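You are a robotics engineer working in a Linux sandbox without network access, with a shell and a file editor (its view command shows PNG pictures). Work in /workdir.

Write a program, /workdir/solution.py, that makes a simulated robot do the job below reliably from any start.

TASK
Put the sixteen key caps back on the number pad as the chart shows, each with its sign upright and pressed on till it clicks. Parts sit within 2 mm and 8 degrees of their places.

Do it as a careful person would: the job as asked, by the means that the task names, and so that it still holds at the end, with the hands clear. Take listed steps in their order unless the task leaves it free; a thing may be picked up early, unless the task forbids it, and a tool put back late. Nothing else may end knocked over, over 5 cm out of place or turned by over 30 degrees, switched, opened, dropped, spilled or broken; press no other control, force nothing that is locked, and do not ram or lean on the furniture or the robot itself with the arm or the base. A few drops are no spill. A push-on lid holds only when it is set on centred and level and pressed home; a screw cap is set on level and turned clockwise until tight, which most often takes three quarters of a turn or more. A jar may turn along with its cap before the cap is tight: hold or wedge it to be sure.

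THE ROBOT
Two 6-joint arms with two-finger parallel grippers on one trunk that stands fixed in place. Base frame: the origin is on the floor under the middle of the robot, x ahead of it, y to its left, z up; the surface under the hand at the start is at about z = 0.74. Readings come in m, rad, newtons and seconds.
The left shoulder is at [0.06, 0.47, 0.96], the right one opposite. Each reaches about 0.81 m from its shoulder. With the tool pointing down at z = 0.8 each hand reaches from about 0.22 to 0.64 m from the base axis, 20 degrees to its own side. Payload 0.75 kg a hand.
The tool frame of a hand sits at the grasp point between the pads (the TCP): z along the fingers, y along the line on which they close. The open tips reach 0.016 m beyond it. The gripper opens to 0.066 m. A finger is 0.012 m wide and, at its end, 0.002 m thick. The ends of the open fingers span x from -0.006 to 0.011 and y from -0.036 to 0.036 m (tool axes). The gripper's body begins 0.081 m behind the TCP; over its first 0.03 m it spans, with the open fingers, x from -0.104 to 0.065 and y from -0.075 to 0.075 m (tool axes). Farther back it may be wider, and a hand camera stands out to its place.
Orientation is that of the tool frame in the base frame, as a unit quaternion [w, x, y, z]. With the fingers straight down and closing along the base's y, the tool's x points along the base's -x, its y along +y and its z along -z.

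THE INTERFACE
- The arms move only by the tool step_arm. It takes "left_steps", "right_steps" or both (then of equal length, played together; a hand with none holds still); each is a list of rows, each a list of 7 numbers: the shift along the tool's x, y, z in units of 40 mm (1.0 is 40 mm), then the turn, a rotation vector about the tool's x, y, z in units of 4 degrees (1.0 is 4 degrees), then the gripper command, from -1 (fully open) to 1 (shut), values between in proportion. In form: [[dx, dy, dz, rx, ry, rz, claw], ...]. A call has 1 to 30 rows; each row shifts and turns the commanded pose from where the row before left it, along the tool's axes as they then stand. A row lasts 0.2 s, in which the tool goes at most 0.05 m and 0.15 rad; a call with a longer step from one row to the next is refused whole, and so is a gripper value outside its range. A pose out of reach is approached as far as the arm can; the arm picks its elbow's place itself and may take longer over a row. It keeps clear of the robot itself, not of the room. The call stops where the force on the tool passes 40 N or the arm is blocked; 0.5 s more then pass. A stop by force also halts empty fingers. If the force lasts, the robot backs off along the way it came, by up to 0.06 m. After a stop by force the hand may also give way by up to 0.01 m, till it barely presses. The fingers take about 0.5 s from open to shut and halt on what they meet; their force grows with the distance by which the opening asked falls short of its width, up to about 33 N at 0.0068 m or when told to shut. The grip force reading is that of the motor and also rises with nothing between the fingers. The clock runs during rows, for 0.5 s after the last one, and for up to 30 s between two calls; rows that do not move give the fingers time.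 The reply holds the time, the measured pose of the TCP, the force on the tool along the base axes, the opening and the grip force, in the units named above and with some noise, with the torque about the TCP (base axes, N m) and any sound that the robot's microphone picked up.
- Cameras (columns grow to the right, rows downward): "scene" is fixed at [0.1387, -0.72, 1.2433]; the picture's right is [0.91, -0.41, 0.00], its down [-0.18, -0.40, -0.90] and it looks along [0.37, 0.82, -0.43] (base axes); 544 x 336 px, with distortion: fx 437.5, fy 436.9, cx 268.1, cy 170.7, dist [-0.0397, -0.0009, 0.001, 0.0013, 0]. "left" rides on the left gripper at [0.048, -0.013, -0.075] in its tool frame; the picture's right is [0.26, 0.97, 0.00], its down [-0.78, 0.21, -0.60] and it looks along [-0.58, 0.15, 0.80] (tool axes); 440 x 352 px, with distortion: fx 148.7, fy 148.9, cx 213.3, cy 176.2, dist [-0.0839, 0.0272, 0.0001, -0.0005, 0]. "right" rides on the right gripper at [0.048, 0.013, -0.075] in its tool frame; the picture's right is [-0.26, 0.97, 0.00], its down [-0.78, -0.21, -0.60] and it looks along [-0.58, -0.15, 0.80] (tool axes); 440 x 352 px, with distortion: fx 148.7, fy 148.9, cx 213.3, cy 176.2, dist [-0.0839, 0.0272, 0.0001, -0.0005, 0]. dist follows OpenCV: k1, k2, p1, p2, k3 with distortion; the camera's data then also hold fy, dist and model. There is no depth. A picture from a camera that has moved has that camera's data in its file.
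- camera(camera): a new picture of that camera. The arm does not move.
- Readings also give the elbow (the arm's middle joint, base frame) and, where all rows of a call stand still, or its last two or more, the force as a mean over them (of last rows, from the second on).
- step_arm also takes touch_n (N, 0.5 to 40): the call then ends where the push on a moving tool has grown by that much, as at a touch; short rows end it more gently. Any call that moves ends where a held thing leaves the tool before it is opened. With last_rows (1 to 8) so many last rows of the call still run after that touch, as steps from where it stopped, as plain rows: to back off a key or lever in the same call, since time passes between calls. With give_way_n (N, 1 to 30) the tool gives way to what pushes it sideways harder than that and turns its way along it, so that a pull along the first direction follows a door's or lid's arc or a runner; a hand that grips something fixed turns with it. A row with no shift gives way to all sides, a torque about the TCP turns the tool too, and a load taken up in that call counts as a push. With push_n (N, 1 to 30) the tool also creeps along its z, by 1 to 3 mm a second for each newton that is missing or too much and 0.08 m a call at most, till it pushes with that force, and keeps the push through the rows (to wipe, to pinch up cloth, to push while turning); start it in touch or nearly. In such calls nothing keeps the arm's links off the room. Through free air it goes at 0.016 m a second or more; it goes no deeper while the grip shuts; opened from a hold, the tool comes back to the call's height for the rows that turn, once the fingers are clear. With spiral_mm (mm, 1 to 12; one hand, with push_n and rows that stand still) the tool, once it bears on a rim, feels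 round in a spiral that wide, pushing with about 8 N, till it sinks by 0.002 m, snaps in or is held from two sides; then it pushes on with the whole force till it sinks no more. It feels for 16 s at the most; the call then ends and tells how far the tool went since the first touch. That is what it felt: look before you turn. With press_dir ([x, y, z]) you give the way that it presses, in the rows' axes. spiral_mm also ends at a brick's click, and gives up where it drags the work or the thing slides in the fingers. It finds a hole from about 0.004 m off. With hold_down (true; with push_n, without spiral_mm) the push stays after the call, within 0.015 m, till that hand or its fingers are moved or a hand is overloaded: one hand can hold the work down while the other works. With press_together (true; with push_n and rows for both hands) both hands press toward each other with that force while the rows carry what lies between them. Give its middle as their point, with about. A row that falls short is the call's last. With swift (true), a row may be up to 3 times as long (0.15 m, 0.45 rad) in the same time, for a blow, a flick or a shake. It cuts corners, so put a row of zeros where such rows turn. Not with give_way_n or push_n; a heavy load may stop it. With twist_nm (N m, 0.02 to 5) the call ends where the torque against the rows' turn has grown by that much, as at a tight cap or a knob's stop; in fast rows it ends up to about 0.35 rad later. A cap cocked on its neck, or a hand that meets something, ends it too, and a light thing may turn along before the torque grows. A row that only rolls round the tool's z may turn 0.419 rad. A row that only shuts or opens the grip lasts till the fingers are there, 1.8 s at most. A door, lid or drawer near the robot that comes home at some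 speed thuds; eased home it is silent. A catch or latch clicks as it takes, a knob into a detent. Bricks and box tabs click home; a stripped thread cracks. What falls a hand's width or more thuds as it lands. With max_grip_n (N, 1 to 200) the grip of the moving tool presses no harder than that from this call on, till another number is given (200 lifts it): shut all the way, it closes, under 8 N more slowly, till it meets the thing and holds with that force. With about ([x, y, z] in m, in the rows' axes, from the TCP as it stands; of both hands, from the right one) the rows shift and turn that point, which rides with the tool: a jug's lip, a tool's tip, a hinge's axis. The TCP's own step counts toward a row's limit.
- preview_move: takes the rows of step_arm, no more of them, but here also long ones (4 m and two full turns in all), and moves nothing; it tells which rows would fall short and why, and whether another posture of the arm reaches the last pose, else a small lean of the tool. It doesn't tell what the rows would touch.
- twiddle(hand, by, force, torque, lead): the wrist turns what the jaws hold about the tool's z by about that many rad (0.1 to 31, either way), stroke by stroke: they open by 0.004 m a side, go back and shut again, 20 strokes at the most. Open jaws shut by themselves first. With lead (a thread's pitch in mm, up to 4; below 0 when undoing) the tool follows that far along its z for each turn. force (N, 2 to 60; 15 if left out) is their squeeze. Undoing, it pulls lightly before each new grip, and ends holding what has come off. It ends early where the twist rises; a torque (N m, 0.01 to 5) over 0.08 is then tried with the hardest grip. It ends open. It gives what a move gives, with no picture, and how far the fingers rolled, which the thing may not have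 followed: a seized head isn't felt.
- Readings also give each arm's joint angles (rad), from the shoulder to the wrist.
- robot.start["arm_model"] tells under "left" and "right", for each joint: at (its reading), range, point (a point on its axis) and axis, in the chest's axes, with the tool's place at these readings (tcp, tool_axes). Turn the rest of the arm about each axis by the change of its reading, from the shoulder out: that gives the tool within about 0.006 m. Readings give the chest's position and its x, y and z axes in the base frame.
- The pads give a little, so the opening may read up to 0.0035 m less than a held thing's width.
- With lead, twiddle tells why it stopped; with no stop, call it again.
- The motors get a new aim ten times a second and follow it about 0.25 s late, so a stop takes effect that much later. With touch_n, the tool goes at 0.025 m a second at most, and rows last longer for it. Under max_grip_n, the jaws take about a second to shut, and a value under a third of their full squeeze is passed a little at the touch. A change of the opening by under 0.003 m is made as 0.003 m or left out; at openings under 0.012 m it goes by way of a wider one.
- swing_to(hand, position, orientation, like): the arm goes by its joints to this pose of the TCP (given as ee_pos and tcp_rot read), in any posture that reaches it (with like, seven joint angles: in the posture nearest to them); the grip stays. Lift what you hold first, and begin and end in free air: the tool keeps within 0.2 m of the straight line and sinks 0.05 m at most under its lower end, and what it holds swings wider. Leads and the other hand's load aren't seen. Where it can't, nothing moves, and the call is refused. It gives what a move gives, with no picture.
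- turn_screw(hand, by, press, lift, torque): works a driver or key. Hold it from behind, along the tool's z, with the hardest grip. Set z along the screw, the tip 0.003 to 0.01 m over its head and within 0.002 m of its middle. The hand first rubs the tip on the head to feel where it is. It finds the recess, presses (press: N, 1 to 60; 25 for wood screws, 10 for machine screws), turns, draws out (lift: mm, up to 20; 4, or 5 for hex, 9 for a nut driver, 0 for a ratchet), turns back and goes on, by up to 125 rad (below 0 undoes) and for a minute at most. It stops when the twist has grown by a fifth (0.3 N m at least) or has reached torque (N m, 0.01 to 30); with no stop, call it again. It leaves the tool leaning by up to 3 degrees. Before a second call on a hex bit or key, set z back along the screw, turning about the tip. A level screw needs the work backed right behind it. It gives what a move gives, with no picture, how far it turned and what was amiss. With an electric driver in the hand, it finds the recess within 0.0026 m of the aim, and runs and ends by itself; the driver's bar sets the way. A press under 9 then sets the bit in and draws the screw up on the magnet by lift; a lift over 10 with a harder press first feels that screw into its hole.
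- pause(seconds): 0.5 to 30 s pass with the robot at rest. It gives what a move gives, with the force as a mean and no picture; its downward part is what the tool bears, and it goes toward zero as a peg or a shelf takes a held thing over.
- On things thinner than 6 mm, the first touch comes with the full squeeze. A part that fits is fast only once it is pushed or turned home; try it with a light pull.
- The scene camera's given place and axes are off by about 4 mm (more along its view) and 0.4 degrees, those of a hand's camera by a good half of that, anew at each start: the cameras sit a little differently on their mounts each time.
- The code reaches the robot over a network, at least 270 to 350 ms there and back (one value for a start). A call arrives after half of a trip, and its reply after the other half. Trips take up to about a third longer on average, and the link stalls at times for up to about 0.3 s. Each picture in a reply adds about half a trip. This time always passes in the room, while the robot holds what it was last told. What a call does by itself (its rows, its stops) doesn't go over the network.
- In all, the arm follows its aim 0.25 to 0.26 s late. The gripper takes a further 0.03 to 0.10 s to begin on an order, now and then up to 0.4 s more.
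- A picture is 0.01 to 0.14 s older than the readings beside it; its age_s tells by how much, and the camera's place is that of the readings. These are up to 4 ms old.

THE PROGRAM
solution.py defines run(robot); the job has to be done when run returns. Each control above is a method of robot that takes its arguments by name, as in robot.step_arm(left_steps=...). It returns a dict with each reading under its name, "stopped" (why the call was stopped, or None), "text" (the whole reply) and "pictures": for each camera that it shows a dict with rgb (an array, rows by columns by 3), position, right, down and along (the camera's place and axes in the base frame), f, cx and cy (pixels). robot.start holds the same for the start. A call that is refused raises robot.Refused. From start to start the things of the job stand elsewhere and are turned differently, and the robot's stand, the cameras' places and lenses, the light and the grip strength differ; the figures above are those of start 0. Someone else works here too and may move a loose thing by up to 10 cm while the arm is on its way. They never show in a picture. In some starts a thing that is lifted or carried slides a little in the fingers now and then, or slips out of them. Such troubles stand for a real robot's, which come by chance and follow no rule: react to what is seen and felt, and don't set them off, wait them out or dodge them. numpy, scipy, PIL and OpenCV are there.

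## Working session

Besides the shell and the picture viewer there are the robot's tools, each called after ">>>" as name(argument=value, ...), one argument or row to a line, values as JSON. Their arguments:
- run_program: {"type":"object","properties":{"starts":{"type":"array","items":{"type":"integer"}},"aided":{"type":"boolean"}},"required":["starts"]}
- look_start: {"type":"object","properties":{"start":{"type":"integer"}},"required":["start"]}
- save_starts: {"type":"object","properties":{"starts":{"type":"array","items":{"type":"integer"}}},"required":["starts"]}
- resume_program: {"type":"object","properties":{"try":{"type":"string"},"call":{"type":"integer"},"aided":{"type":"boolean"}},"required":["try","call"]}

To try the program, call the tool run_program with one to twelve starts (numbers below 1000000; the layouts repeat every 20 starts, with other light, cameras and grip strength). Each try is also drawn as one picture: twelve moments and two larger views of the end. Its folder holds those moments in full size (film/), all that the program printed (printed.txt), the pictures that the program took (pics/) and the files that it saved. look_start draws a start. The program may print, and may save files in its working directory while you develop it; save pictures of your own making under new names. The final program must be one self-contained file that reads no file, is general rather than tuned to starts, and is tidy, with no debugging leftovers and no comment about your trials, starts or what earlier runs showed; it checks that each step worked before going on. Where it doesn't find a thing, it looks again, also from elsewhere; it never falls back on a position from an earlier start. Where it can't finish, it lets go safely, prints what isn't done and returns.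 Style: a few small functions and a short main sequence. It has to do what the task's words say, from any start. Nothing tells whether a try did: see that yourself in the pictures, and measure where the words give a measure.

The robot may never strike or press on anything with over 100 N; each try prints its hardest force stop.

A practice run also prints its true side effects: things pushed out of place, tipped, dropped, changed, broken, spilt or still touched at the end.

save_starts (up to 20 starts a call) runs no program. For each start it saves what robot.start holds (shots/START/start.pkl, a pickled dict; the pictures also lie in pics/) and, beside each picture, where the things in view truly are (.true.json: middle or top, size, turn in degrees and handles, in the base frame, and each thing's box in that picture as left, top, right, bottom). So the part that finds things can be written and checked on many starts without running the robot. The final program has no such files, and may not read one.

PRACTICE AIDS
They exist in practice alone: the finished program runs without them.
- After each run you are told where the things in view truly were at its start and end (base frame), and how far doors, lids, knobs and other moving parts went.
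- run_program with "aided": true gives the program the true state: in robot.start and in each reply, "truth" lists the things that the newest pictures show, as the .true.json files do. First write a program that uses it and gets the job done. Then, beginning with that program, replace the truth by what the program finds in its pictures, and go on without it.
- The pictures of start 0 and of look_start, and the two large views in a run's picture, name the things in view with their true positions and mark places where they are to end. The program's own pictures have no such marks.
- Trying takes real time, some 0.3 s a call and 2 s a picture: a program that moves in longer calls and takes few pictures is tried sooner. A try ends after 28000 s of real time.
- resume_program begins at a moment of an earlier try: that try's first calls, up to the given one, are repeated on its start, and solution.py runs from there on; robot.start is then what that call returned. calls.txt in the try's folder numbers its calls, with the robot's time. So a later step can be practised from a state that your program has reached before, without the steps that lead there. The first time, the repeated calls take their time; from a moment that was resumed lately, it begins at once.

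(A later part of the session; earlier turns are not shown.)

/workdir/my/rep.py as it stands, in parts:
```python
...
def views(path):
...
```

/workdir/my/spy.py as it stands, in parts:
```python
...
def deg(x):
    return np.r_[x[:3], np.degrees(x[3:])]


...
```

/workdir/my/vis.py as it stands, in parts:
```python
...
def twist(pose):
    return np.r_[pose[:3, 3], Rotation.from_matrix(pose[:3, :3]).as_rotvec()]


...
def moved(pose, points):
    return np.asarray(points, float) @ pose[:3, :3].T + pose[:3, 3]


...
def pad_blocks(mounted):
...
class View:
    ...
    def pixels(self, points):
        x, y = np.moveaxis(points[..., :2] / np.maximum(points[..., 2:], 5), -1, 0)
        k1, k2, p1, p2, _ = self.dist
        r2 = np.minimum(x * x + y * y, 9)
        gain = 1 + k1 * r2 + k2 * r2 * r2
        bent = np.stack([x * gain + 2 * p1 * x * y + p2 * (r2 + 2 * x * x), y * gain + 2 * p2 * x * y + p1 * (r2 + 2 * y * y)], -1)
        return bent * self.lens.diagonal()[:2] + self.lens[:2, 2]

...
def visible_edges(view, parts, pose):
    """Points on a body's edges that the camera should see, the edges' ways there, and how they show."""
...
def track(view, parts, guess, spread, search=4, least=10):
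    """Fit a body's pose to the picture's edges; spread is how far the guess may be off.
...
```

```bash
cd /workdir; sed -n 1,280p my/job.py
```

```text
# ---------------------------------------------------------------- the loose caps

LEGIBLE = 0.65  # a sign that is read with a lower score may be a cap's blank side


class Cap:
    """A cap that stands on the mat: where it was last seen, and the mean of what its sign looked like."""

    def __init__(self, pose, units):
        self.pose, self.units, self.fit = pose, units, 0.0
        self.scores, self.weight = np.zeros((len(SIGNS), 4)), 1e-9

    def follow(self, view):
        """Find the cap near its known place, and read its sign; False if it is not there."""
        pose, self.fit, _ = track(view, [(cap_block(self.units), CAP)], self.pose, (4, 4, 0.3, 0.003, 0.003, 0.15))
        scores = read_sign(view, pose, self.units)
        if self.fit < 0.55 or (abs(pose[:2, 3]) < CASE / 2 + 5).all():
            return False
        if scores is not None and read_socket(view, pose) > max(0.7, scores.max()):
            return False
        self.pose = frame((*pose[:2, 3], CAP_HEIGHT), (0, 0, heading(pose)))
        if scores is not None:
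            weight = scores.max() ** 8 * (100 / norm((pose - view.place)[:3, 3])) ** 4
            self.weight += weight
            self.scores += (scores - self.scores) * weight / self.weight
        return True


class Mat:
    """What is known of the loose caps. For each key, last is the pose its cap was left in; at first, its seat."""

    def __init__(self):
        self.caps, self.last, self.tumbled = [], {key: seat(key) for key in SIGNS}, set()

    def update(self, view):
        """Follow the known caps that are in sight, forget those that are gone, and add new ones."""
        for cap in list(self.caps):
            near = norm((cap.pose - view.place)[:2, 3]) < 130
            if near and view.patch(cap.pose, np.arange(-11, 12, 2))[1].all() and not cap.follow(view):
                note('forget', at=cap.pose[:2, 3], fit=cap.fit)  #dev
                self.caps.remove(cap)
        for pose, units in bright_spots(view):
            cap, rivals = Cap(pose, units), self.around(pose)
            if all(sum(other.units) != sum(units) for other in rivals) and cap.follow(view) and all(cap.fit > other.fit for other in rivals):
                self.forget(pose)
                self.caps.append(cap)

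    def adopt(self, pose, units, views):
        """Add a cap that seems to lie level at this pose, if the pictures show a sign on its top; True if they do."""
        cap = Cap(frame((*pose[:2, 3], CAP_HEIGHT), (0, 0, np.arctan2(pose[1, 0], pose[0, 0]))), units)
        level = abs(pose[2, 2]) > 0.9 and middle(pose)[2] < 8 and on_mat(middle(pose), 6)
        if level and sum(map(cap.follow, views)) and cap.scores.max() > LEGIBLE:
            self.forget(cap.pose)
            self.caps.append(cap)
        return cap in self.caps

    def around(self, pose):
        return [cap for cap in self.caps if norm((pose - cap.pose)[:2, 3]) < 14]

    def forget(self, pose):
        self.caps = [cap for cap in self.caps if cap not in self.around(pose)]

    def merits(self, cap, key):
        """How well a cap suits a key in each quarter turn. Between signs that look alike, the way it was left decides."""
        agreement = np.cos(heading(cap.pose) - heading(self.last[key]) + np.arange(4) * np.pi / 2)
        stayed = norm((cap.pose - self.last[key])[:2, 3]) < 14
        return cap.scores[list(SIGNS).index(key)] + (0.004 if key in self.tumbled else 0.02) * (agreement - 1) + 0.1 * stayed

    def upright(self, cap, key):
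        return cap.pose @ yawed(90 * self.merits(cap, key).argmax())

    def names(self, keys):
        """Share the keys out among the caps by their signs; an unclear sign counts only when no cap is missing."""
        merits = np.array([[self.merits(cap, key).max() for key in keys] for cap in self.caps]).reshape(len(self.caps), len(keys))
        pairs = zip(*linear_sum_assignment((merits - 0.3).clip(0), maximize=True))
        whole = len(self.caps) == len(keys)
        return {keys[k]: self.caps[c] for c, k in pairs if merits[c, k] > (0.3 if whole else max(0.7, self.caps[c].scores.max() - 0.06))}


# ---------------------------------------------------------------- grips

SHALLOW, DEEP = 3.4, 5.5  # how far the fingertips reach down a cap's sides, to mount it and to move it on the mat
LEANS = {lean: leaning((0, 0, 0), lean) for lean in range(-40, 38)}
SPOTS = [(-85, y) for y in (25, 0, 50, -25, 75, -50, -75)] + [(x, y) for y in (-90, 90, -130, 130, -170) for x in (-35, 35, -85, 0)]


class Obstacles:
    """The pad, the ticket and the caps, each part taken as its bounding box."""

    def __init__(self, mounted, caps):
        fixed = [corners for corners, _ in pad_blocks(mounted)] + [block(TICKET_MIDDLE, 0, TICKET_HEIGHT, TICKET_SIZE)]
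        blocks = [(np.eye(4), corners) for corners in fixed] + [(cap.pose, cap_block(cap.units)) for cap in caps]
        poses, corners = map(np.array, zip(*blocks))
        self.inverses, self.lows, self.highs = inv(poses), corners.min(1)[:, None], corners.max(1)[:, None]

    def clearance(self, points):
        local = points @ self.inverses[:, :3, :3].transpose(0, 2, 1) + self.inverses[:, None, :3, 3]
        return norm(np.maximum(self.lows - local, local - self.highs).clip(0), axis=-1).min()

    def room(self, hand, opening):
        """How far the fingers and the lower edges of the gripper's body stay off everything."""
        fingers = np.array([corners for corners, _ in finger_blocks(opening)]).reshape(2, 2, 4, 3)
        fingers = np.concatenate([fingers, (fingers + np.roll(fingers, 1, axis=2)) / 2], axis=2)
        body = np.linspace([(-104, -75, -81), (65, -75, -81)], [(-104, 75, -81), (65, 75, -81)], 20).reshape(-1, 3)
        points = moved(hand, np.vstack([np.linspace(fingers[:, 0], fingers[:, 1], 12).reshape(-1, 3), body]))
        return min(self.clearance(points), points[:, 2].min() + 3, points[-len(body):, 2].min() - 8)


class Grip:
    """A way to hold a key's cap: by which arm, and with the cap at which pose in the tool frame."""

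    def __init__(self, arm, key, cap):
        self.arm, self.key, self.cap, self.body = arm, key, cap, cap_block(UNITS[key])
        self.width = np.ptp(moved(cap, self.body)[:, 1])

    def hand(self, cap):
        return cap @ inv(self.cap)

    def reaches(self, cap, spare=SPARE):
        return self.arm.reaches(self.hand(cap), raised(self.hand(cap), HIGH), spare=spare)

    def opening(self, cap, obstacles):
        """The widest fair opening at which the fingers round a cap at this pose clear all else, or None."""
        return next((self.width + spare for spare in (14, 9, 5) if obstacles.room(self.hand(cap), self.width + spare) > spare / 5), None)

    def resting(self, least_lean=-40):
        """The held cap's pose on the mat at the origin, as nearly upright as the hand can lean."""
        corners = np.vstack([self.body, moved(inv(self.cap), finger_blocks(self.width)[0][0])])
        poses = [hand @ self.cap for lean, hand in LEANS.items() if lean >= least_lean]
        pose = min(poses, key=lambda pose: np.arccos(np.clip(pose[2, 2], -1, 1)) + 0.015 * np.ptp(self.body @ pose[2, :3]))
        return frame(turn=(0, 0, -heading(pose))) @ frame((*-middle(pose)[:2], -moved(pose, corners)[:, 2].min())) @ pose

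    def free_spot(self, obstacles):
        """A place for the held cap on the mat: with its sign up, or else on its side, best with its top to the arm."""
        spots = [at for at in SPOTS if obstacles.clearance(moved(frame((*at, CAP_HEIGHT)), self.body)) > 10]
        fallback = None
        for resting, yaw, at in itertools.product(map(self.resting, (-40, -25, 0, 25)), sorted(range(-180, 180, 20), key=abs), spots):
            spot = yawed(yaw, (*at, 0)) @ resting
            if self.opening(spot, obstacles) and self.reaches(spot):
                if spot[2, 2] > 0.55 or self.arm.reaches(leaning((*at, 5), 30, np.degrees(np.arctan2(-spot[1, 2], -spot[0, 2])))):
                    return spot
                if fallback is None or spot[0, 2] < fallback[0, 2]:
                    fallback = spot
        if fallback is None:
            raise Trouble('no place on the mat is free and in reach')
        return fallback


def plain_grips(arms, key, cap, obstacles, quarters, leans, most_skew, spare=SPARE):
    """Grips for a cap that stands at this pose, the plainest first, each with the pose to aim at and the opening."""
    skews = sorted(range(-most_skew, most_skew + 1, 8), key=abs)
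    for quarter, lean, skew, arm in itertools.product(quarters, leans, skews, arms):
        grip, aimed = Grip(arm, key, inv(yawed(90 * quarter) @ leaning((-1, 0, -SHALLOW), lean))), cap @ yawed(skew)
        if grip.reaches(aimed, spare) and (opening := grip.opening(up(SHALLOW - CAP_HEIGHT) @ aimed, obstacles)):
            yield grip, aimed, opening


def stray_grip(arms, key, cap, obstacles):
    """The best grip for a cap that lies anyhow, the pose to aim at, and the opening."""
    options, centre = [], middle(cap)
    for axis, lean, roll, skew in itertools.product([*cap[:3, :3].T, *-cap[:3, :3].T], (35, 45, 25, 12), (0, -15, 15, -28, 28), (0, -13, 13)):
        level = frame(centre) @ yawed(np.degrees(np.arctan2(-axis[0], axis[1])) + skew)
        hand = level @ frame(turn=(np.radians(roll), 0, 0)) @ leaning((0, 0, 0), lean)
        swivel = -np.cross(axis, hand[:3, 1])
        arm = next((arm for arm in arms if norm(swivel) < 0.4 and arm.reaches(hand, raised(hand, HIGH))), None)
        if arm is None:
            continue
        aimed = frame(centre, swivel) @ frame(-centre) @ cap
        merit = 1.5 * Grip(arm, key, inv(hand) @ aimed).resting()[2, 2] - 6 * norm(swivel) - abs(lean - 33) / 30 - abs(roll) / 40
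        for ahead, rise, spare in itertools.product((0, -3, 3), (-2, 0, 1.7, 4.5), (14, 9, 5, 2)):
            if rise < 2 or abs(cap[2, 2]) < 0.55:
                grip = Grip(arm, key, inv(frame(level[:3, :3] @ (ahead, 0, rise)) @ hand) @ aimed)
                options.append((merit - abs(ahead) / 8 - rise / 5, spare, grip, aimed))
    best, choice = -np.inf, None
    for merit, spare, grip, aimed in sorted(options, key=lambda option: -option[0]):
        if merit + 1.5 * min(2.5, spare / 2) + spare / 14 > best:
            merit += 1.5 * min(2.5, spare / 2, obstacles.room(grip.hand(aimed), grip.width + spare)) + spare / 14
            if merit > best and obstacles.room(grip.hand(aimed), grip.width + spare) > 0:
                best, choice = merit, (grip, aimed, grip.width + spare)
    if choice is None:
        raise Trouble('no grip is free and in reach')
    return choice


# ---------------------------------------------------------------- the job

GENTLE, FIRM = 8, 200  # squeeze to carry a cap, whose sides taper, and to press it on; N
LIKELY, CERTAIN = 4, 20  # ratings of a lost cap's pose that will do after a whole search, and at once
ORDER = sorted(SIGNS, key=lambda key: (np.ceil(CHART[key][0]), CHART[key][1]))  # far rows first, each from the left
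LOOKOUTS = [(-100, -130), (-35, -140), (-100, 130), (-35, 140), (30, -110), (30, 120), (-140, -40), (-140, 60), (20, 0),
            (-140, -210), (-140, 210), (0, -215), (0, 215), (-190, -130), (-190, 130)]
PATCHES = [(0, 0), (-40, -130), (-40, 130), (-130, 0), (70, -120), (70, 120), (90, 0), (0, -230), (0, 230), (-140, -160), (-140, 160)]


class Job:
    def __init__(self, robot):
        self.arms, self.mat = [Arm(robot, 'right'), Arm(robot, 'left')], Mat()
        self.mounted, self.lost, self.grip, self.patience = {'Num'}, set(), None, 20

    @property
    def missing(self):
        return [key for key in ORDER if key not in self.mounted]

    def cap_of(self, key):
        return self.mat.names(self.missing).get(key)

    def stands(self, key):
        """Whether the key's cap is known to stand on the mat, by a clear sight of its sign."""
        return (cap := self.cap_of(key)) is not None and cap.scores[list(SIGNS).index(key)].max() > LEGIBLE

    def obstacles(self, own=None):
        return Obstacles(self.mounted, [cap for cap in self.mat.caps if cap is not own])

    def make_room(self, arm):
        for other in self.arms:
            if other is not arm:
                other.park()

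    def prepare(self):
        for arm in self.arms:
            self.make_room(arm)
            arm.calibrate()
        self.survey(self.missing)

    def travel(self, arm, goal, *then, newtons=0):
        """Rise, cross over to above a pose, and go on to any further poses."""
        self.make_room(arm)
        height = HIGH if self.lost else TRAVEL
        arm.go(*[raised(arm.pose, height)] * int(arm.tip[2] < height - 5), raised(goal, height), *then, newtons=newtons)

    def peek(self, x, y, leftward):
        """A picture from above a place, or None if no hand gets there."""
        for arm, lean in itertools.product(self.arms[::-1 if leftward else 1], (30, 20, 35, 10)):
            if arm.reaches(goal := leaning((x, y, HIGH if self.lost else TRAVEL), lean)):
                arm.jaws(60, now=False)
                self.travel(arm, goal)
                return arm.look(self.mounted)
        return None

    def survey(self, keys):
        """Look over the mat from one place after another, till the caps of these keys are found."""
        for x, y in LOOKOUTS:
            if not all(map(self.cap_of, keys)) and (view := self.peek(x, y, y > 50)):
                self.mat.update(view)
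                note('survey', x, y, ' '.join(self.mat.names(self.missing)), len(self.mat.caps))  #dev

    def plan(self, key, cap):
        """A grip that takes the cap to its seat, or else one that takes it to a better place on the mat, and that place."""
        pose, obstacles, skew = self.mat.upright(cap, key), self.obstacles(cap), 16 // max(UNITS[key])
        grips = functools.partial(plain_grips, self.arms, key, pose, obstacles)
        for grip, aimed, opening in grips([0], (30, 25, 35), skew):
            if abs(heading(pose)) < 1 and grip.reaches(seat(key)):
                return grip, aimed, opening, None
        stretched = grips((0, 1, 3, 2), [37], 24, SPARE / 2)
        for grip, aimed, opening in itertools.chain(grips((0, 1, 3, 2), (30, 25, 35, 20, 12), skew), stretched):
            spot = grip.free_spot(obstacles)
            if abs(heading(spot)) < max(0.4, abs(heading(pose)) - 0.3) or norm((spot - pose)[:2, 3]) > 40:
                return grip, aimed, opening, spot
        raise Trouble('no grip is free and in reach')

    def approach(self, key):
        """Bring a hand over the key's cap till a fresh look shows it there; gives the plan for it."""
        for _ in range(5):
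            self.survey([key])
            cap = self.cap_of(key)
            if cap is None:
                break
            expected = cap.pose  #dev
            grip, aimed, _, _ = self.plan(key, cap)
            hand = grip.hand(aimed)
            grip.arm.jaws(grip.width + 30, now=False)
            self.travel(grip.arm, frame(-14 * hand[:3, 0] * (1, 1, 0)) @ hand)
            self.mat.update(grip.arm.look(self.mounted))
            if self.cap_of(key) is cap and not self.stands(key):
                self.mat.last[key] = cap.pose
                break
            if self.cap_of(key) is cap and (plan := self.plan(key, cap))[0].arm is grip.arm:
                note('cap', key, d=deg(gap(cap.pose, expected)), at=deg(twist(self.mat.upright(cap, key))), fit=cap.fit, score=cap.scores[list(SIGNS).index(key)], arm=plan[0].arm.side, spot=None if plan[3] is None else deg(twist(plan[3])))  #dev
```

```bash
cd /workdir; sed -n 281,540p my/job.py; cat my/spy.py
```

```text
                return plan
        self.lost.add(key)
        raise Trouble('its cap is not found standing on the mat')

    def pick(self, grip, aimed, opening, goal, slack):
        """Shut the fingers on a cap with the hand at this goal, and lift it."""
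        arm = grip.arm
        self.grip = grip
        for attempt in range(3):
            if attempt:
                arm.jaws(opening)
            arm.settle(goal, TIP, slack)
            before = arm.tip - moved(goal, TIP)  #dev
            arm.jaws(0, max_grip_n=GENTLE)
            note('shut', opening=arm.opening, before=before, tip=arm.tip - moved(goal, TIP), width=grip.width)  #dev
            if abs(arm.tip - moved(goal, TIP))[2] < slack[2] + 0.4:
                break
        self.mat.forget(aimed)
        grip.cap = frame(*(twist(inv(arm.pose) @ grip.hand(aimed)) * (1, 0, 1, 0, 1, 0)).reshape(2, 3)) @ grip.cap
        self.check_hold(grip)
        arm.go(raised(arm.pose, HIGH if self.lost else TRAVEL))

    def pick_to_mount(self, grip, aimed, opening):
        """Take a cap by its upper rim, measured up from a touch on the mat."""
        arm, goal = grip.arm, grip.hand(aimed)
        arm.jaws(opening, now=False)
        arm.go(up(15) @ goal, up(SHALLOW - CAP_HEIGHT - 1) @ goal, newtons=3)
        arm.touched(0)
        arm.go(up(2.5) @ goal)
        self.pick(grip, aimed, opening, goal, (2, 2.5, 0.8))
        self.see_held(grip)

    def pick_to_move(self, grip, aimed, opening):
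        goal = up(SHALLOW - DEEP) @ grip.hand(aimed)
        grip.arm.jaws(opening, now=False)
        grip.arm.go(up(17) @ goal, goal)
        self.pick(grip, aimed, opening, goal, (3, 3, 2))

    def pick_stray(self, grip, aimed, opening):
        arm, goal = grip.arm, grip.hand(aimed)
        back = np.cross(goal[:3, 1], np.cross((0, 0, 1), goal[:3, 1]))
        arm.jaws(60, now=False)
        self.travel(arm, frame(20 * back) @ goal)
        arm.look(self.mounted)
        arm.jaws(opening, now=False)
        arm.go(frame(12 * back) @ goal)
        arm.settle(frame(12 * back) @ goal, TIP, (0.8, 0.8, 2.5))
        arm.send(arm.correction(goal, TIP))
        self.pick(grip, aimed, opening, goal, (1.5, 1.5, 1.2))

    def check_hold(self, grip):
        if not 0.55 * grip.width < grip.arm.opening < grip.width + 6:
            raise Trouble('the fingers do not hold the cap')

    def see_held(self, grip):
        """Check that the cap is in the fingers, and measure how it sits there."""
        arm = grip.arm
        self.check_hold(grip)
        view = arm.look(self.mounted, moved(grip.cap, grip.body))
        ahead, score = find_sign(view, arm.pose @ grip.cap, grip.key)
        note('held', ahead=ahead, score=score, opening=arm.opening)  #dev
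        if score > 0.3:
            grip.cap = grip.cap @ frame((ahead, 0, 0))
            if abs(ahead) > 2:
                raise Trouble('the cap has shifted in the fingers')

    def put_down(self, grip, spot):
        arm = grip.arm
        maybe_drop(self, grip, grip.hand(spot))  #dev
        self.travel(arm, grip.hand(spot), up(-0.5) @ grip.hand(spot), newtons=2)
        note('down', at=deg(gap(arm.pose @ grip.cap, spot)), F=arm.force, opening=arm.opening)  #dev
        self.mat.last[grip.key] = spot
        if grip.key not in self.lost:
            self.mat.caps.append(Cap(spot, UNITS[grip.key]))
        self.let_go(arm, 12, (0, 0, 12))

    def let_go(self, arm, wider, away):
        """Open the fingers, draw them away, and look from above."""
        self.grip = None
        arm.jaws(arm.opening + wider)
        clear = frame(away) @ arm.pose
        arm.go(clear, raised(up(5) @ clear, TRAVEL))
        arm.jaws(60)
        view = arm.look(self.mounted)
        self.mat.update(view)
        return view

    def land(self, grip):
        """Lower the held cap onto its stem, again if it comes down beside it."""
        arm, hover = grip.arm, grip.hand(seat(grip.key, STEM + CAP_HEIGHT + 4.5))
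        maybe_drop(self, grip, hover)  #dev
        self.travel(arm, hover, hover)
        arm.jaws(0, max_grip_n=FIRM)
        for _ in range(4):
            self.see_held(grip)
            foot = moved(grip.cap, (0, 0, -CAP_HEIGHT))
            arm.send(arm.correction(grip.hand(seat(grip.key, SEATED + 2) @ frame((-0.5, 0, 0))), foot))
            miss = moved(arm.pose, foot) - seat(grip.key, STEM)[:3, 3]
            note('land', grip.key, at=miss + (0, 0, 33.1), F=arm.force)  #dev
            if norm(miss[:2]) < 2 and miss[2] < 2:
                return
            arm.go(up(max(3, miss[2] - 1)) @ hover)
            arm.settle(up(3) @ hover, TIP, (1.5, 1.5, 3))
            arm.go(hover)
        raise Trouble('the cap does not come down on its stem')

    def mount(self, grip):
        """Set the held cap on its stem and press till it clicks."""
        grip.arm.clicked = False
        self.land(grip)
        clicked = grip.arm.press(13, 2.5)
        note('pressed', grip.key, at=(grip.arm.pose @ grip.cap)[:3, 3] - seat(grip.key, 0)[:3, 3], F=grip.arm.force, clicked=clicked)  #dev
        if not clicked:
            raise Trouble('the cap does not click onto its stem')
        self.mounted.add(grip.key)
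        view = self.let_go(grip.arm, 3.1, (-6 - 9 * UNITS[grip.key][0], 0, 5))
        self.seated(view, grip.key)  #dev

    def seated(self, view, key):
        """Whether the picture shows the key's cap in its place, with its sign upright."""
        pose, fit, _ = track(view, [(cap_block(UNITS[key]), TOP)], seat(key), (2, 2, 0.3, 0.01, 0.01, 0.1), search=2)
        scores = read_sign(view, pose, UNITS[key])
        note('seated', key, d=deg(gap(pose, seat(key))), fit=fit, score=None if scores is None else scores[list(SIGNS).index(key)])  #dev
        in_place = fit > 0.5 and norm(gap(pose, seat(key)) / (2, 2, 9, 9, 9, 0.14)) < 1
        return in_place and scores is not None and scores[list(SIGNS).index(key), 0] > max(0.6, scores.max() - 0.05)

    def press_home(self, key):
        """Press on a cap that has fallen onto its own stem, with the shut fingertips; True if it clicks."""
        goal = leaning(seat(key, SEATED + 5)[:3, 3], 30)
        arm = next(arm for arm in self.arms if arm.reaches(goal))
        arm.clicked = False
        arm.jaws(0, now=False)
        self.travel(arm, goal, goal)
        arm.settle(goal, TIP, (1.5, 1.5, 2))
        arm.go(up(-4) @ goal)
        clicked = arm.press(13, 1)
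        arm.go(raised(arm.pose, HIGH))
        note('home', key, clicked=clicked)  #dev
        return clicked

    def examine(self, key, centre, reach):
        """Look at a place from several sides for a cap that is not accounted for. Gives a rating, the pictures and its pose."""
        offsets = ((-55, -45), (5, -20), (5, 20), (-55, 45), (-85, 0), (-45, 0), (-110, -40), (-110, 40))
        views = list(itertools.islice(filter(None, (self.peek(*np.add(centre, offset), centre[1] > 75) for offset in offsets)), 4))
        for view in views:
            self.mat.update(view)
        if self.stands(key) or not views:
            return 0, views, None
        known = [(moved(self.cap_of(other).pose, cap_block(UNITS[other])), CAP) for other in self.missing if self.stands(other)]
        pose, rating = Fitter(views, pad_blocks(self.mounted) + known, key).search(centre, reach)
        note('examine', key, centre=np.array(centre), at=middle(pose), tilt=np.degrees(np.arccos(pose[2, 2])), rating=rating)  #dev
        LOG.append(('examined', key, dict(centre=centre, reach=reach, known=known, mounted=set(self.mounted), n=len(views), pose=pose)))  #dev
        if rating > 0 and reach > 30 and (rating < 30 or norm(middle(pose)[:2] - centre) > 30):
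            return self.examine(key, middle(pose)[:2], 30)
        return 0 if self.mat.adopt(pose, UNITS[key], views) else rating, views, pose

    def hunt(self, key):
        """Search for a lost cap, first where it was left. Gives pictures and its pose, or None if it stands on the mat."""
        best = 0, None, None
        for count, centre in enumerate([self.mat.last[key][:2, 3], *PATCHES]):
            if count == 2 and best[0] < CERTAIN:
                self.survey([key])
            if not self.stands(key) and best[0] < CERTAIN:
                best = max(best, self.examine(key, centre, 100), key=lambda find: find[0])
        rating, views, pose = best
        if self.stands(key):
            return None
        if rating < LIKELY:
            raise Trouble('its cap is nowhere to be seen')
        self.mat.forget(pose)
        turns = [pose @ yawed(yaw) for yaw in range(0, 360, 90 * max(UNITS[key]))]
        self.mat.last[key] = max(turns, key=lambda turned: (turned * self.mat.last[key])[:3, :3].sum(0) @ (*UNITS[key], 1))
        return views, self.mat.last[key]

    def rescue(self, key):
        """Bring a lost cap a step nearer to standing on the mat."""
        self.mat.tumbled.add(key)
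        found = self.hunt(key)
        if found is None:
            return self.lost.remove(key)
        views, pose = found
        if norm(gap(pose, seat(key))[:3]) < 4 and any(self.seated(view, key) for view in views) and self.press_home(key):
            self.mounted.add(key)
            return self.lost.remove(key)
        grip, aimed, opening = stray_grip(self.arms, key, pose, self.obstacles())
        spot = grip.free_spot(self.obstacles())
        note('stray', key, arm=grip.arm.side, hand=Rotation.from_matrix((grip.hand(aimed) @ frame(turn=(np.pi, 0, 0)))[:3, :3]).as_euler('ZXY', degrees=True), tip=moved(grip.hand(aimed), TIP), width=grip.width, opening=opening, room=self.obstacles().room(grip.hand(aimed), opening), spot=middle(spot), tilt=np.degrees(np.arccos(spot[2, 2])))  #dev
        self.pick_stray(grip, aimed, opening)
        self.put_down(grip, spot)

    def advance(self, key):
        """Take the key's cap to its seat, or if that cannot be done at once, to a better place."""
        if key in self.lost:
            return self.rescue(key)
        grip, aimed, opening, spot = self.approach(key)
        if spot is None:
            self.pick_to_mount(grip, aimed, opening)
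            self.mount(grip)
        else:
            self.pick_to_move(grip, aimed, opening)
            self.put_down(grip, spot)

    def recover(self):
        """After trouble: lay down a cap that is still held, or note where it got lost, and lift the open hand."""
        grip = self.grip
        if grip is None:
            return
        try:
            grip.arm.jaws(0, max_grip_n=GENTLE)
            self.check_hold(grip)
            self.put_down(grip, grip.free_spot(self.obstacles()))
        except Trouble:
            self.grip, self.mat.last[grip.key] = None, grip.arm.pose @ grip.cap
            self.lost.add(grip.key)
            with contextlib.suppress(Trouble):
                grip.arm.jaws(grip.width + 4)
                grip.arm.go(raised(up(5) @ grip.arm.pose, HIGH))

    def work_on(self, key):
        """Go on with a key till its cap is on, or till the same trouble comes up a third time."""
        troubles = []
        for _ in range(14):
            if key in self.mounted or self.patience <= 0 or any(troubles.count(trouble) > 2 for trouble in troubles):
                return
            try:
                self.advance(key)
            except Trouble as trouble:
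                print(f'Key {key}: {trouble}')
                note('TROUBLE', key, str(trouble))  #dev
                troubles.append(str(trouble))
                self.patience -= str(trouble) != 'dropped on purpose'  #dev
                self.patience += 1  #dev
                self.patience -= 1
                self.recover()

    def inspect(self):
        """Look at the pad from several sides; gives the keys whose caps are not seen in place with their signs upright."""
        doubtful = [key for key in ORDER if key in self.mounted]
        for x, y in ((-45, 0), (-15, 20), (-15, -20), (-75, 0), (15, 0)):
            if doubtful and (view := self.peek(x, y, False)):
                doubtful = [key for key in doubtful if not self.seated(view, key)]
        return doubtful


def main(robot):
    job = Job(robot)
    try:
        job.prepare()
        for key in ORDER * 2:
            if key in KEYS:  #dev
                job.work_on(key)
        if doubtful := job.inspect():
            print('Clicked on, but not seen upright in place:', ' '.join(doubtful))
    except Trouble as trouble:
        print('Giving up:', trouble)
    for arm in job.arms:
        with contextlib.suppress(Trouble):
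            arm.park()
    print('Not done: ' + ' '.join(job.missing) if job.missing else 'All sixteen caps have clicked on.')


import pickle as _pickle, time as _time
np.set_printoptions(precision=2, suppress=True, linewidth=200)
LOG = []
KEYS, BUDGET = list(SIGNS), 1300
RNG = np.random.default_rng(5)


def note(*words, quiet=False, **values):
    LOG.append(('note', words, values))
    if words[0] != 'go' and not quiet:
        with open('notes.txt', 'a') as f:
            print('[%d]' % Spy.calls, *words, *(f'{k}={np.round(v, 2) if not isinstance(v, (str, type(None), bool)) else v}' for k, v in values.items()), file=f)


def deg(x):
    return np.r_[x[:3], np.degrees(x[3:])]


class Spy:
    calls = 0

    def __init__(self, robot):
        self.robot, self.start, self.Refused = robot, robot.start, robot.Refused
        LOG.append(('start', {}, self.strip(robot.start)))

    def strip(self, reply):
        out = dict(reply)
        out['pictures'] = {c: {**p, 'rgb': cv2.imencode('.png', p['rgb'])[1]} for c, p in reply['pictures'].items()}
        return out

    def __getattr__(self, name):
        def call(**args):
            try:
                reply = getattr(self.robot, name)(**args)
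            except self.Refused as e:
                note('REFUSED', name, str(e))
                raise
            Spy.calls += 1
            if Spy.calls > BUDGET:
                raise SystemExit('budget')
            LOG.append((name, args, self.strip(reply)))
            extra = {k: v for k, v in reply.items() if not k.startswith(('left', 'right', 'chest', 'time', 'text', 'pictures', 'taken', 'truth')) and v}
            if extra.get('heard', 'snap') != 'snap' or extra.get('stopped') and 'it sank and bears' not in extra['stopped']:
                note('REPLY', name, str(extra.get('heard')), str(extra.get('stopped')))
            return reply
        return call


def run(robot):
    t0 = _time.time()
    try:
        global RNG
        RNG = np.random.default_rng(int(robot.start['pictures']['right']['rgb'].sum()))
        main(Spy(robot))
    except SystemExit as e:
        print('STOPPED', e)
    finally:
        _pickle.dump(LOG, open('log.pkl', 'wb'))
        print('real', round(_time.time() - t0), 'cpu', round(_time.process_time()))


DROP, DROPPED = 0.0, set()


def maybe_drop(job, grip, goal):
    if grip.key in DROPPED or RNG.random() >= DROP:
        return
    DROPPED.add(grip.key)
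    arm = grip.arm
    start, goal = raised(arm.pose, TRAVEL), raised(goal, TRAVEL)
    share = RNG.uniform(0.35, 1.0)
    mid = between(start, goal, share)
    way = (goal - start)[:3, 3] / max(1, norm((goal - start)[:3, 3]))
    speed = RNG.uniform(0, 16)
    if not arm.reaches(frame(-way * 3 * speed) @ mid, mid, frame(way * 2 * speed) @ mid):
        speed = 0
    arm.go(frame(-way * 3 * speed) @ mid)
    step = (arm.pose[:3, :3].T @ way * speed / 40).tolist()
    rows = [[*step, 0, 0, 0, 1.0]] * 2 + [[*step, 0, 0, 0, -1.0]] * 3
    arm.claw = -1.0
    arm.play(rows, may_stop=True)
    arm.aim = None
    note('DROP', grip.key, at=moved(mid, TIP), speed=speed * 5)
    raise Trouble('dropped on purpose')
```

```bash
cd /workdir; ls runs | grep 030; cat runs/030_start32/notes.txt; cat my/exp2.py; cat my/t40.py; cat my/rep.py; ls runs/030_start32 runs/030_start32/pics
```

```text
030_start22
030_start32
030_start33
030_start34
030_start35
030_start36
030_start37
030_start38
030_start39
030_start40
030_start41
030_start42
[3] fingers d=[ 1.32 -0.18  0.01  0.14 -0.02 -0.23] fit=0.96
[3] pad w=[516.97 -25.29 757.23  -0.77  -1.85   6.1 ] fit=0.89
[6] fingers d=[ 0.24 -0.55 -0.41  0.02 -0.01  0.01] fit=0.96
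[6] pad w=[518.82 -21.44 729.6   -1.8    4.96   5.29] fit=0.99
[9] survey -100 -130 2 * 6 1 7 3 6
[11] survey -35 -140 2 * 6 1 7 3 Enter 4 8
[14] survey -100 130 2 * 6 1 7 3 Enter 4 9 0 + 5 - 13
[16] survey -35 140 2 * 6 1 7 3 Enter 4 9 0 + 5 - Del / 8 16

def main(robot):
    job = Job(robot)
    job.prepare()
    fits = [(e[1][0][0], round(float(e[2]['fit']), 2)) for e in LOG if e[0] == 'note' and e[1][0] in ('fingers', 'pad')]
    print(*(f'{a}{b}' for a, b in fits))
    names = job.mat.names(job.missing)
    print(len(job.mat.caps), len(names), 'low', sorted((round(float(c.scores[list(SIGNS).index(k)].max()), 2), k) for k, c in names.items())[:3],
          'turned', [k for k, c in names.items() if abs(heading(job.mat.upright(c, k))) > 0.4])
from rep import *
L=load(sys.argv[1]); a,b=int(sys.argv[2]),int(sys.argv[3]); n=0
np.set_printoptions(precision=2,suppress=True,linewidth=220)
for e in L:
    call=e[0] in('camera','step_arm','swing_to','pause'); n+=call
    if a<=n<=b:
        if call and e[0]!='camera':
            s=e[1].get('hand') or ('left' if 'left_steps' in e[1] else 'right'); r=e[2]
            print(n,e[0],s,len(e[1].get(s+'_steps',[])),'t',r['time'],'pos',np.array(r[s+'_ee_pos'])*1000,'F',r[s+'_contact_force'],'q',np.array(r[s+'_joint angles']),r['stopped'],r.get('heard'))
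        elif e[0]=='camera':
            print(n,'camera',[ (np.round(np.array(t.get('middle',[0,0,0]))*1000).tolist()) for t in e[2].get('truth',[]) if t.get('middle',[0])[0]>0.56 and t['middle'][1]>0])
        elif e[0]=='note': print('    ',*e[1],{k:(np.round(v,2) if not isinstance(v,(str,type(None))) else v) for k,v in e[2].items() if k in('d','fit','miss','n','opening','at')})
import sys; sys.path.insert(0,'/workdir/my')
from dev import *
for _f in ('vis','stray','arm','job','spy'): exec(open(f'/workdir/my/{_f}.py').read())
def note(*w,quiet=False,**v):
    if not quiet and w[0]!='go': print(*w,*(f'{k}={np.round(x, 2) if not isinstance(x, (str, type(None), bool)) else x}' for k,x in v.items()))
def unpack(r):
    r=dict(r); r['pictures']={c:{**p,'rgb':cv2.imdecode(p['rgb'],1)} for c,p in r['pictures'].items()}; return r
class Fake:
    def __init__(s,start): s.start=unpack(start)
def load(path): return pickle.load(open(path+'/log.pkl','rb'))
def views(path):
    out=[]; n=0
    for e in load(path):
        n+=e[0] in('camera','step_arm','swing_to','pause')
        if e[0]=='camera': pic=e[2]
        if e[0]=='view':
            v=View(unpack(pic)['pictures'][e[1]]); I=e[2]; v.place=I['place']; v.side=e[1]; v.info=I; v.call=n; v.truth=pic.get('truth',[])
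            cam=I['camera'] if 'camera' in I else inv(I['tool']); v.camera=cam
            for hull, side in itertools.product(GRIPPER, (1, -1)): v.paint(v.hidden, moved(inv(cam), (hull + (0, I['opening'] / 2, 0)) * (1, side, 1)), 255, 3)
            out.append(v)
    return out
TRUE={'/':(.582,.093,-94),'*':(.520,-.192,-85),'-':(.452,.038,-77),'+':(.455,.092,-85),'7':(.454,-.2465,-81),'8':(.522,.143,-85),'9':(.521,.042,-93),'4':(.587,-.191,-100),'5':(.452,.145,-79),'6':(.517,-.247,-94),'1':(.457,-.194,-86),'2':(.523,-.142,-79),'3':(.453,-.141,-80),'0':(.5175,.096,-90),'Del':(.584,.043,-91),'Enter':(.586,-.142,-96)}
TRUE={k:np.array([x*1000-520,y*1000+50,a+90]) for k,(x,y,a) in TRUE.items()}
def who(at):
    k=min(TRUE,key=lambda k:np.hypot(*(TRUE[k][:2]-at[:2]))); return k if np.hypot(*(TRUE[k][:2]-at[:2]))<9 else None
def mkview(p,side,I,n,truth):
    v=View({**p,'rgb':cv2.imdecode(p['rgb'],1)}); v.place=I['place']; v.side=side; v.info=I; v.call=n; v.truth=truth
    cam=I['camera'] if 'camera' in I else inv(I['tool']); v.camera=cam
    for hull, s in itertools.product(GRIPPER, (1, -1)): v.paint(v.hidden, moved(inv(cam), (hull + (0, I['opening'] / 2, 0)) * (1, s, 1)), 255, 3)
    return v
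def case(name):
    run,n,key,I,vs,T=pickle.load(open('/workdir/my/cases/%s.pkl'%name,'rb'))
    return run,n,key,I,[mkview(*v) for v in vs],T
def rawviews(path):
    n=0
    for e in load(path):
        n+=e[0] in('camera','step_arm','swing_to','pause')
        if e[0]=='camera': pic=e[2]
        if e[0]=='view': yield (pic['pictures'][e[1]],e[1],e[2],n,pic.get('truth',[]))
runs/030_start32:
calls.txt
film
film.png
log.pkl
notes.txt
pics
printed.txt
solution.py

runs/030_start32/pics:
000_left.json
000_left.png
000_right.json
000_right.png
000_scene.json
000_scene.png
004_right.json
004_right.png
008_left.json
008_left.png
012_right.json
012_right.png
014_right.json
014_right.png
018_left.json
018_left.png
021_left.json
021_left.png
```

```bash
cd /workdir/my; python t40.py ../runs/030_start32 0 20; cat > t46.py <<'E'
from rep import *
vs=views(sys.argv[1])
ims=[]
for v in vs[:4]:
    for search in (5,10,16):
        pad,fit,d=track(v,pad_blocks({'Num'}),np.eye(4),(4,4,3,.02,.02,.02),search=search,least=60)
        print(v.call,v.side,search,np.round(deg(twist(pad)),2),round(fit,2))
    im=cv2.resize(v.rgb.astype(np.uint8),None,fx=2,fy=2)
    pts,al,k=visible_edges(v,pad_blocks({'Num'}),inv(v.place))
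    for u in v.pixels(moved(inv(v.place),pts)): cv2.circle(im,tuple(np.round(u*2+.5).astype(int)),1,(0,255,0),-1)
    ims.append(im)
cv2.imwrite('a.png',np.vstack([np.hstack(ims[:2]),np.hstack(ims[2:4])])[...,::-1])
E
python t46.py ../runs/030_start32
```

```text
1 swing_to left 0 t 3.6 pos [366.6 269.4 881.8] F [3.9, -2.5, -0.1] q [ 0.61  0.16  0.    2.   -0.06  0.94 -2.5 ] None None
2 swing_to right 0 t 6.5 pos [363.1 -67.3 890.7] F [-2.4, -4.9, -0.2] q [ 1.07  0.48  0.    1.52 -0.46  1.   -1.83] None None
3 camera []
     fingers {'d': array([ 1.32, -0.18,  0.01,  0.14, -0.02, -0.23]), 'fit': np.float64(0.96)}
     pad {'fit': np.float64(0.89)}
4 step_arm right 12 t 10.8 pos [ 373.8 -272.8  890.9] F [2.6, 2.4, -1.1] q [ 0.6   0.14  0.    2.   -0.1   0.93 -2.51] None None
     go right {'miss': array([-0.36, -0.71, -0.05])}
5 swing_to left 0 t 12.4 pos [359.9  64.8 889.7] F [-2.4, 4.9, -0.4] q [ 1.08  0.48  0.    1.52 -0.45  0.99 -1.85] None None
6 camera []
     fingers {'d': array([ 0.24, -0.55, -0.41,  0.02, -0.01,  0.01]), 'fit': np.float64(0.96)}
     pad {'fit': np.float64(0.99)}
7 step_arm left 12 t 16.6 pos [360.5 259.7 892. ] F [3.4, -2.7, -0.5] q [ 0.6   0.13  0.    1.99  0.02  0.95 -2.5 ] None None
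     go left {'miss': array([0.2 , 0.51, 0.06])}
8 step_arm right 10 t 19.6 pos [ 417.  -163.1  813. ] F [-2.1, -2.4, 1.8] q [ 0.86  0.46  0.    1.93 -0.85  0.49 -1.69] None None
     go right {'miss': array([-0.98, -0.95, -1.47])}
9 camera []
     pad {'d': array([-4.16, -4.27, -0.22, -0.79, -1.38, -0.01]), 'fit': np.float64(0.2), 'n': np.int64(515)}
     survey -100 -130 2 * 6 1 7 3 6 {}
10 step_arm right 4 t 22.3 pos [ 481.4 -168.9  811.9] F [-3.3, -2.1, 1.5] q [ 0.74  0.56  0.    1.75 -0.7   0.5  -1.96] None None
     go right {'miss': array([ 0.45, -0.35, -0.33])}
11 camera []
     pad {'d': array([-9.78, -6.82,  0.95,  0.38,  0.22,  0.1 ]), 'fit': np.float64(0.42), 'n': np.int64(340)}
     survey -35 -140 2 * 6 1 7 3 Enter 4 8 {}
12 step_arm right 10 t 26.2 pos [ 372.9 -273.4  890.4] F [3.1, 2.8, -1.8] q [ 0.6   0.14  0.    2.   -0.1   0.93 -2.51] None None
     go right {'miss': array([ 0.58, -0.13,  0.42])}
13 step_arm left 10 t 29.1 pos [417.8 103.5 796.1] F [-3.0, 4.6, 1.3] q [ 0.95  0.64  0.    1.63 -0.62  0.71 -1.62] None None
     go left {'miss': array([-0.19, -0.46, -0.54])}
14 camera []
     pad {'d': array([ 1.35, -2.02,  3.76,  0.56,  0.51,  0.14]), 'fit': np.float64(0.89), 'n': np.int64(521)}
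     survey -100 130 2 * 6 1 7 3 Enter 4 9 0 + 5 - 13 {}
15 step_arm left 4 t 31.8 pos [481.9 107.2 799.6] F [-4.9, 5.5, -0.2] q [ 0.83  0.73  0.    1.42 -0.52  0.75 -1.85] None None
     go left {'miss': array([1.11, 0.27, 0.49])}
16 camera []
     pad {'d': array([-0.62,  1.8 ,  0.66,  0.24,  0.2 ,  0.01]), 'fit': np.float64(0.97), 'n': np.int64(396)}
     survey -35 140 2 * 6 1 7 3 Enter 4 9 0 + 5 - Del / 8 16 {}
9 right 5 [-4.16 -4.27 -0.22 -0.79 -1.38 -0.01] 0.2
9 right 10 [-10.5   -2.6   -2.99  -0.65  -0.2    0.24] 0.85
9 right 16 [-10.5   -2.6   -2.99  -0.65  -0.2    0.24] 0.85
11 right 5 [-9.78 -6.82  0.95  0.38  0.22  0.1 ] 0.42
11 right 10 [-8.89 -8.31 -2.36 -0.88 -0.51  0.16] 0.95
11 right 16 [-8.89 -8.31 -2.36 -0.88 -0.51  0.16] 0.95
14 left 5 [-0.34  0.26  0.35  0.17  0.16 -0.01] 0.89
14 left 10 [-0.34  0.26  0.35  0.17  0.16 -0.01] 0.89
14 left 16 [-0.34  0.26  0.35  0.17  0.16 -0.01] 0.89
16 left 5 [-0.19  0.38  0.32  0.09  0.22 -0.02] 0.97
16 left 10 [-0.19  0.38  0.32  0.09  0.22 -0.02] 0.97
16 left 16 [-0.19  0.38  0.32  0.09  0.22 -0.02] 0.97
```

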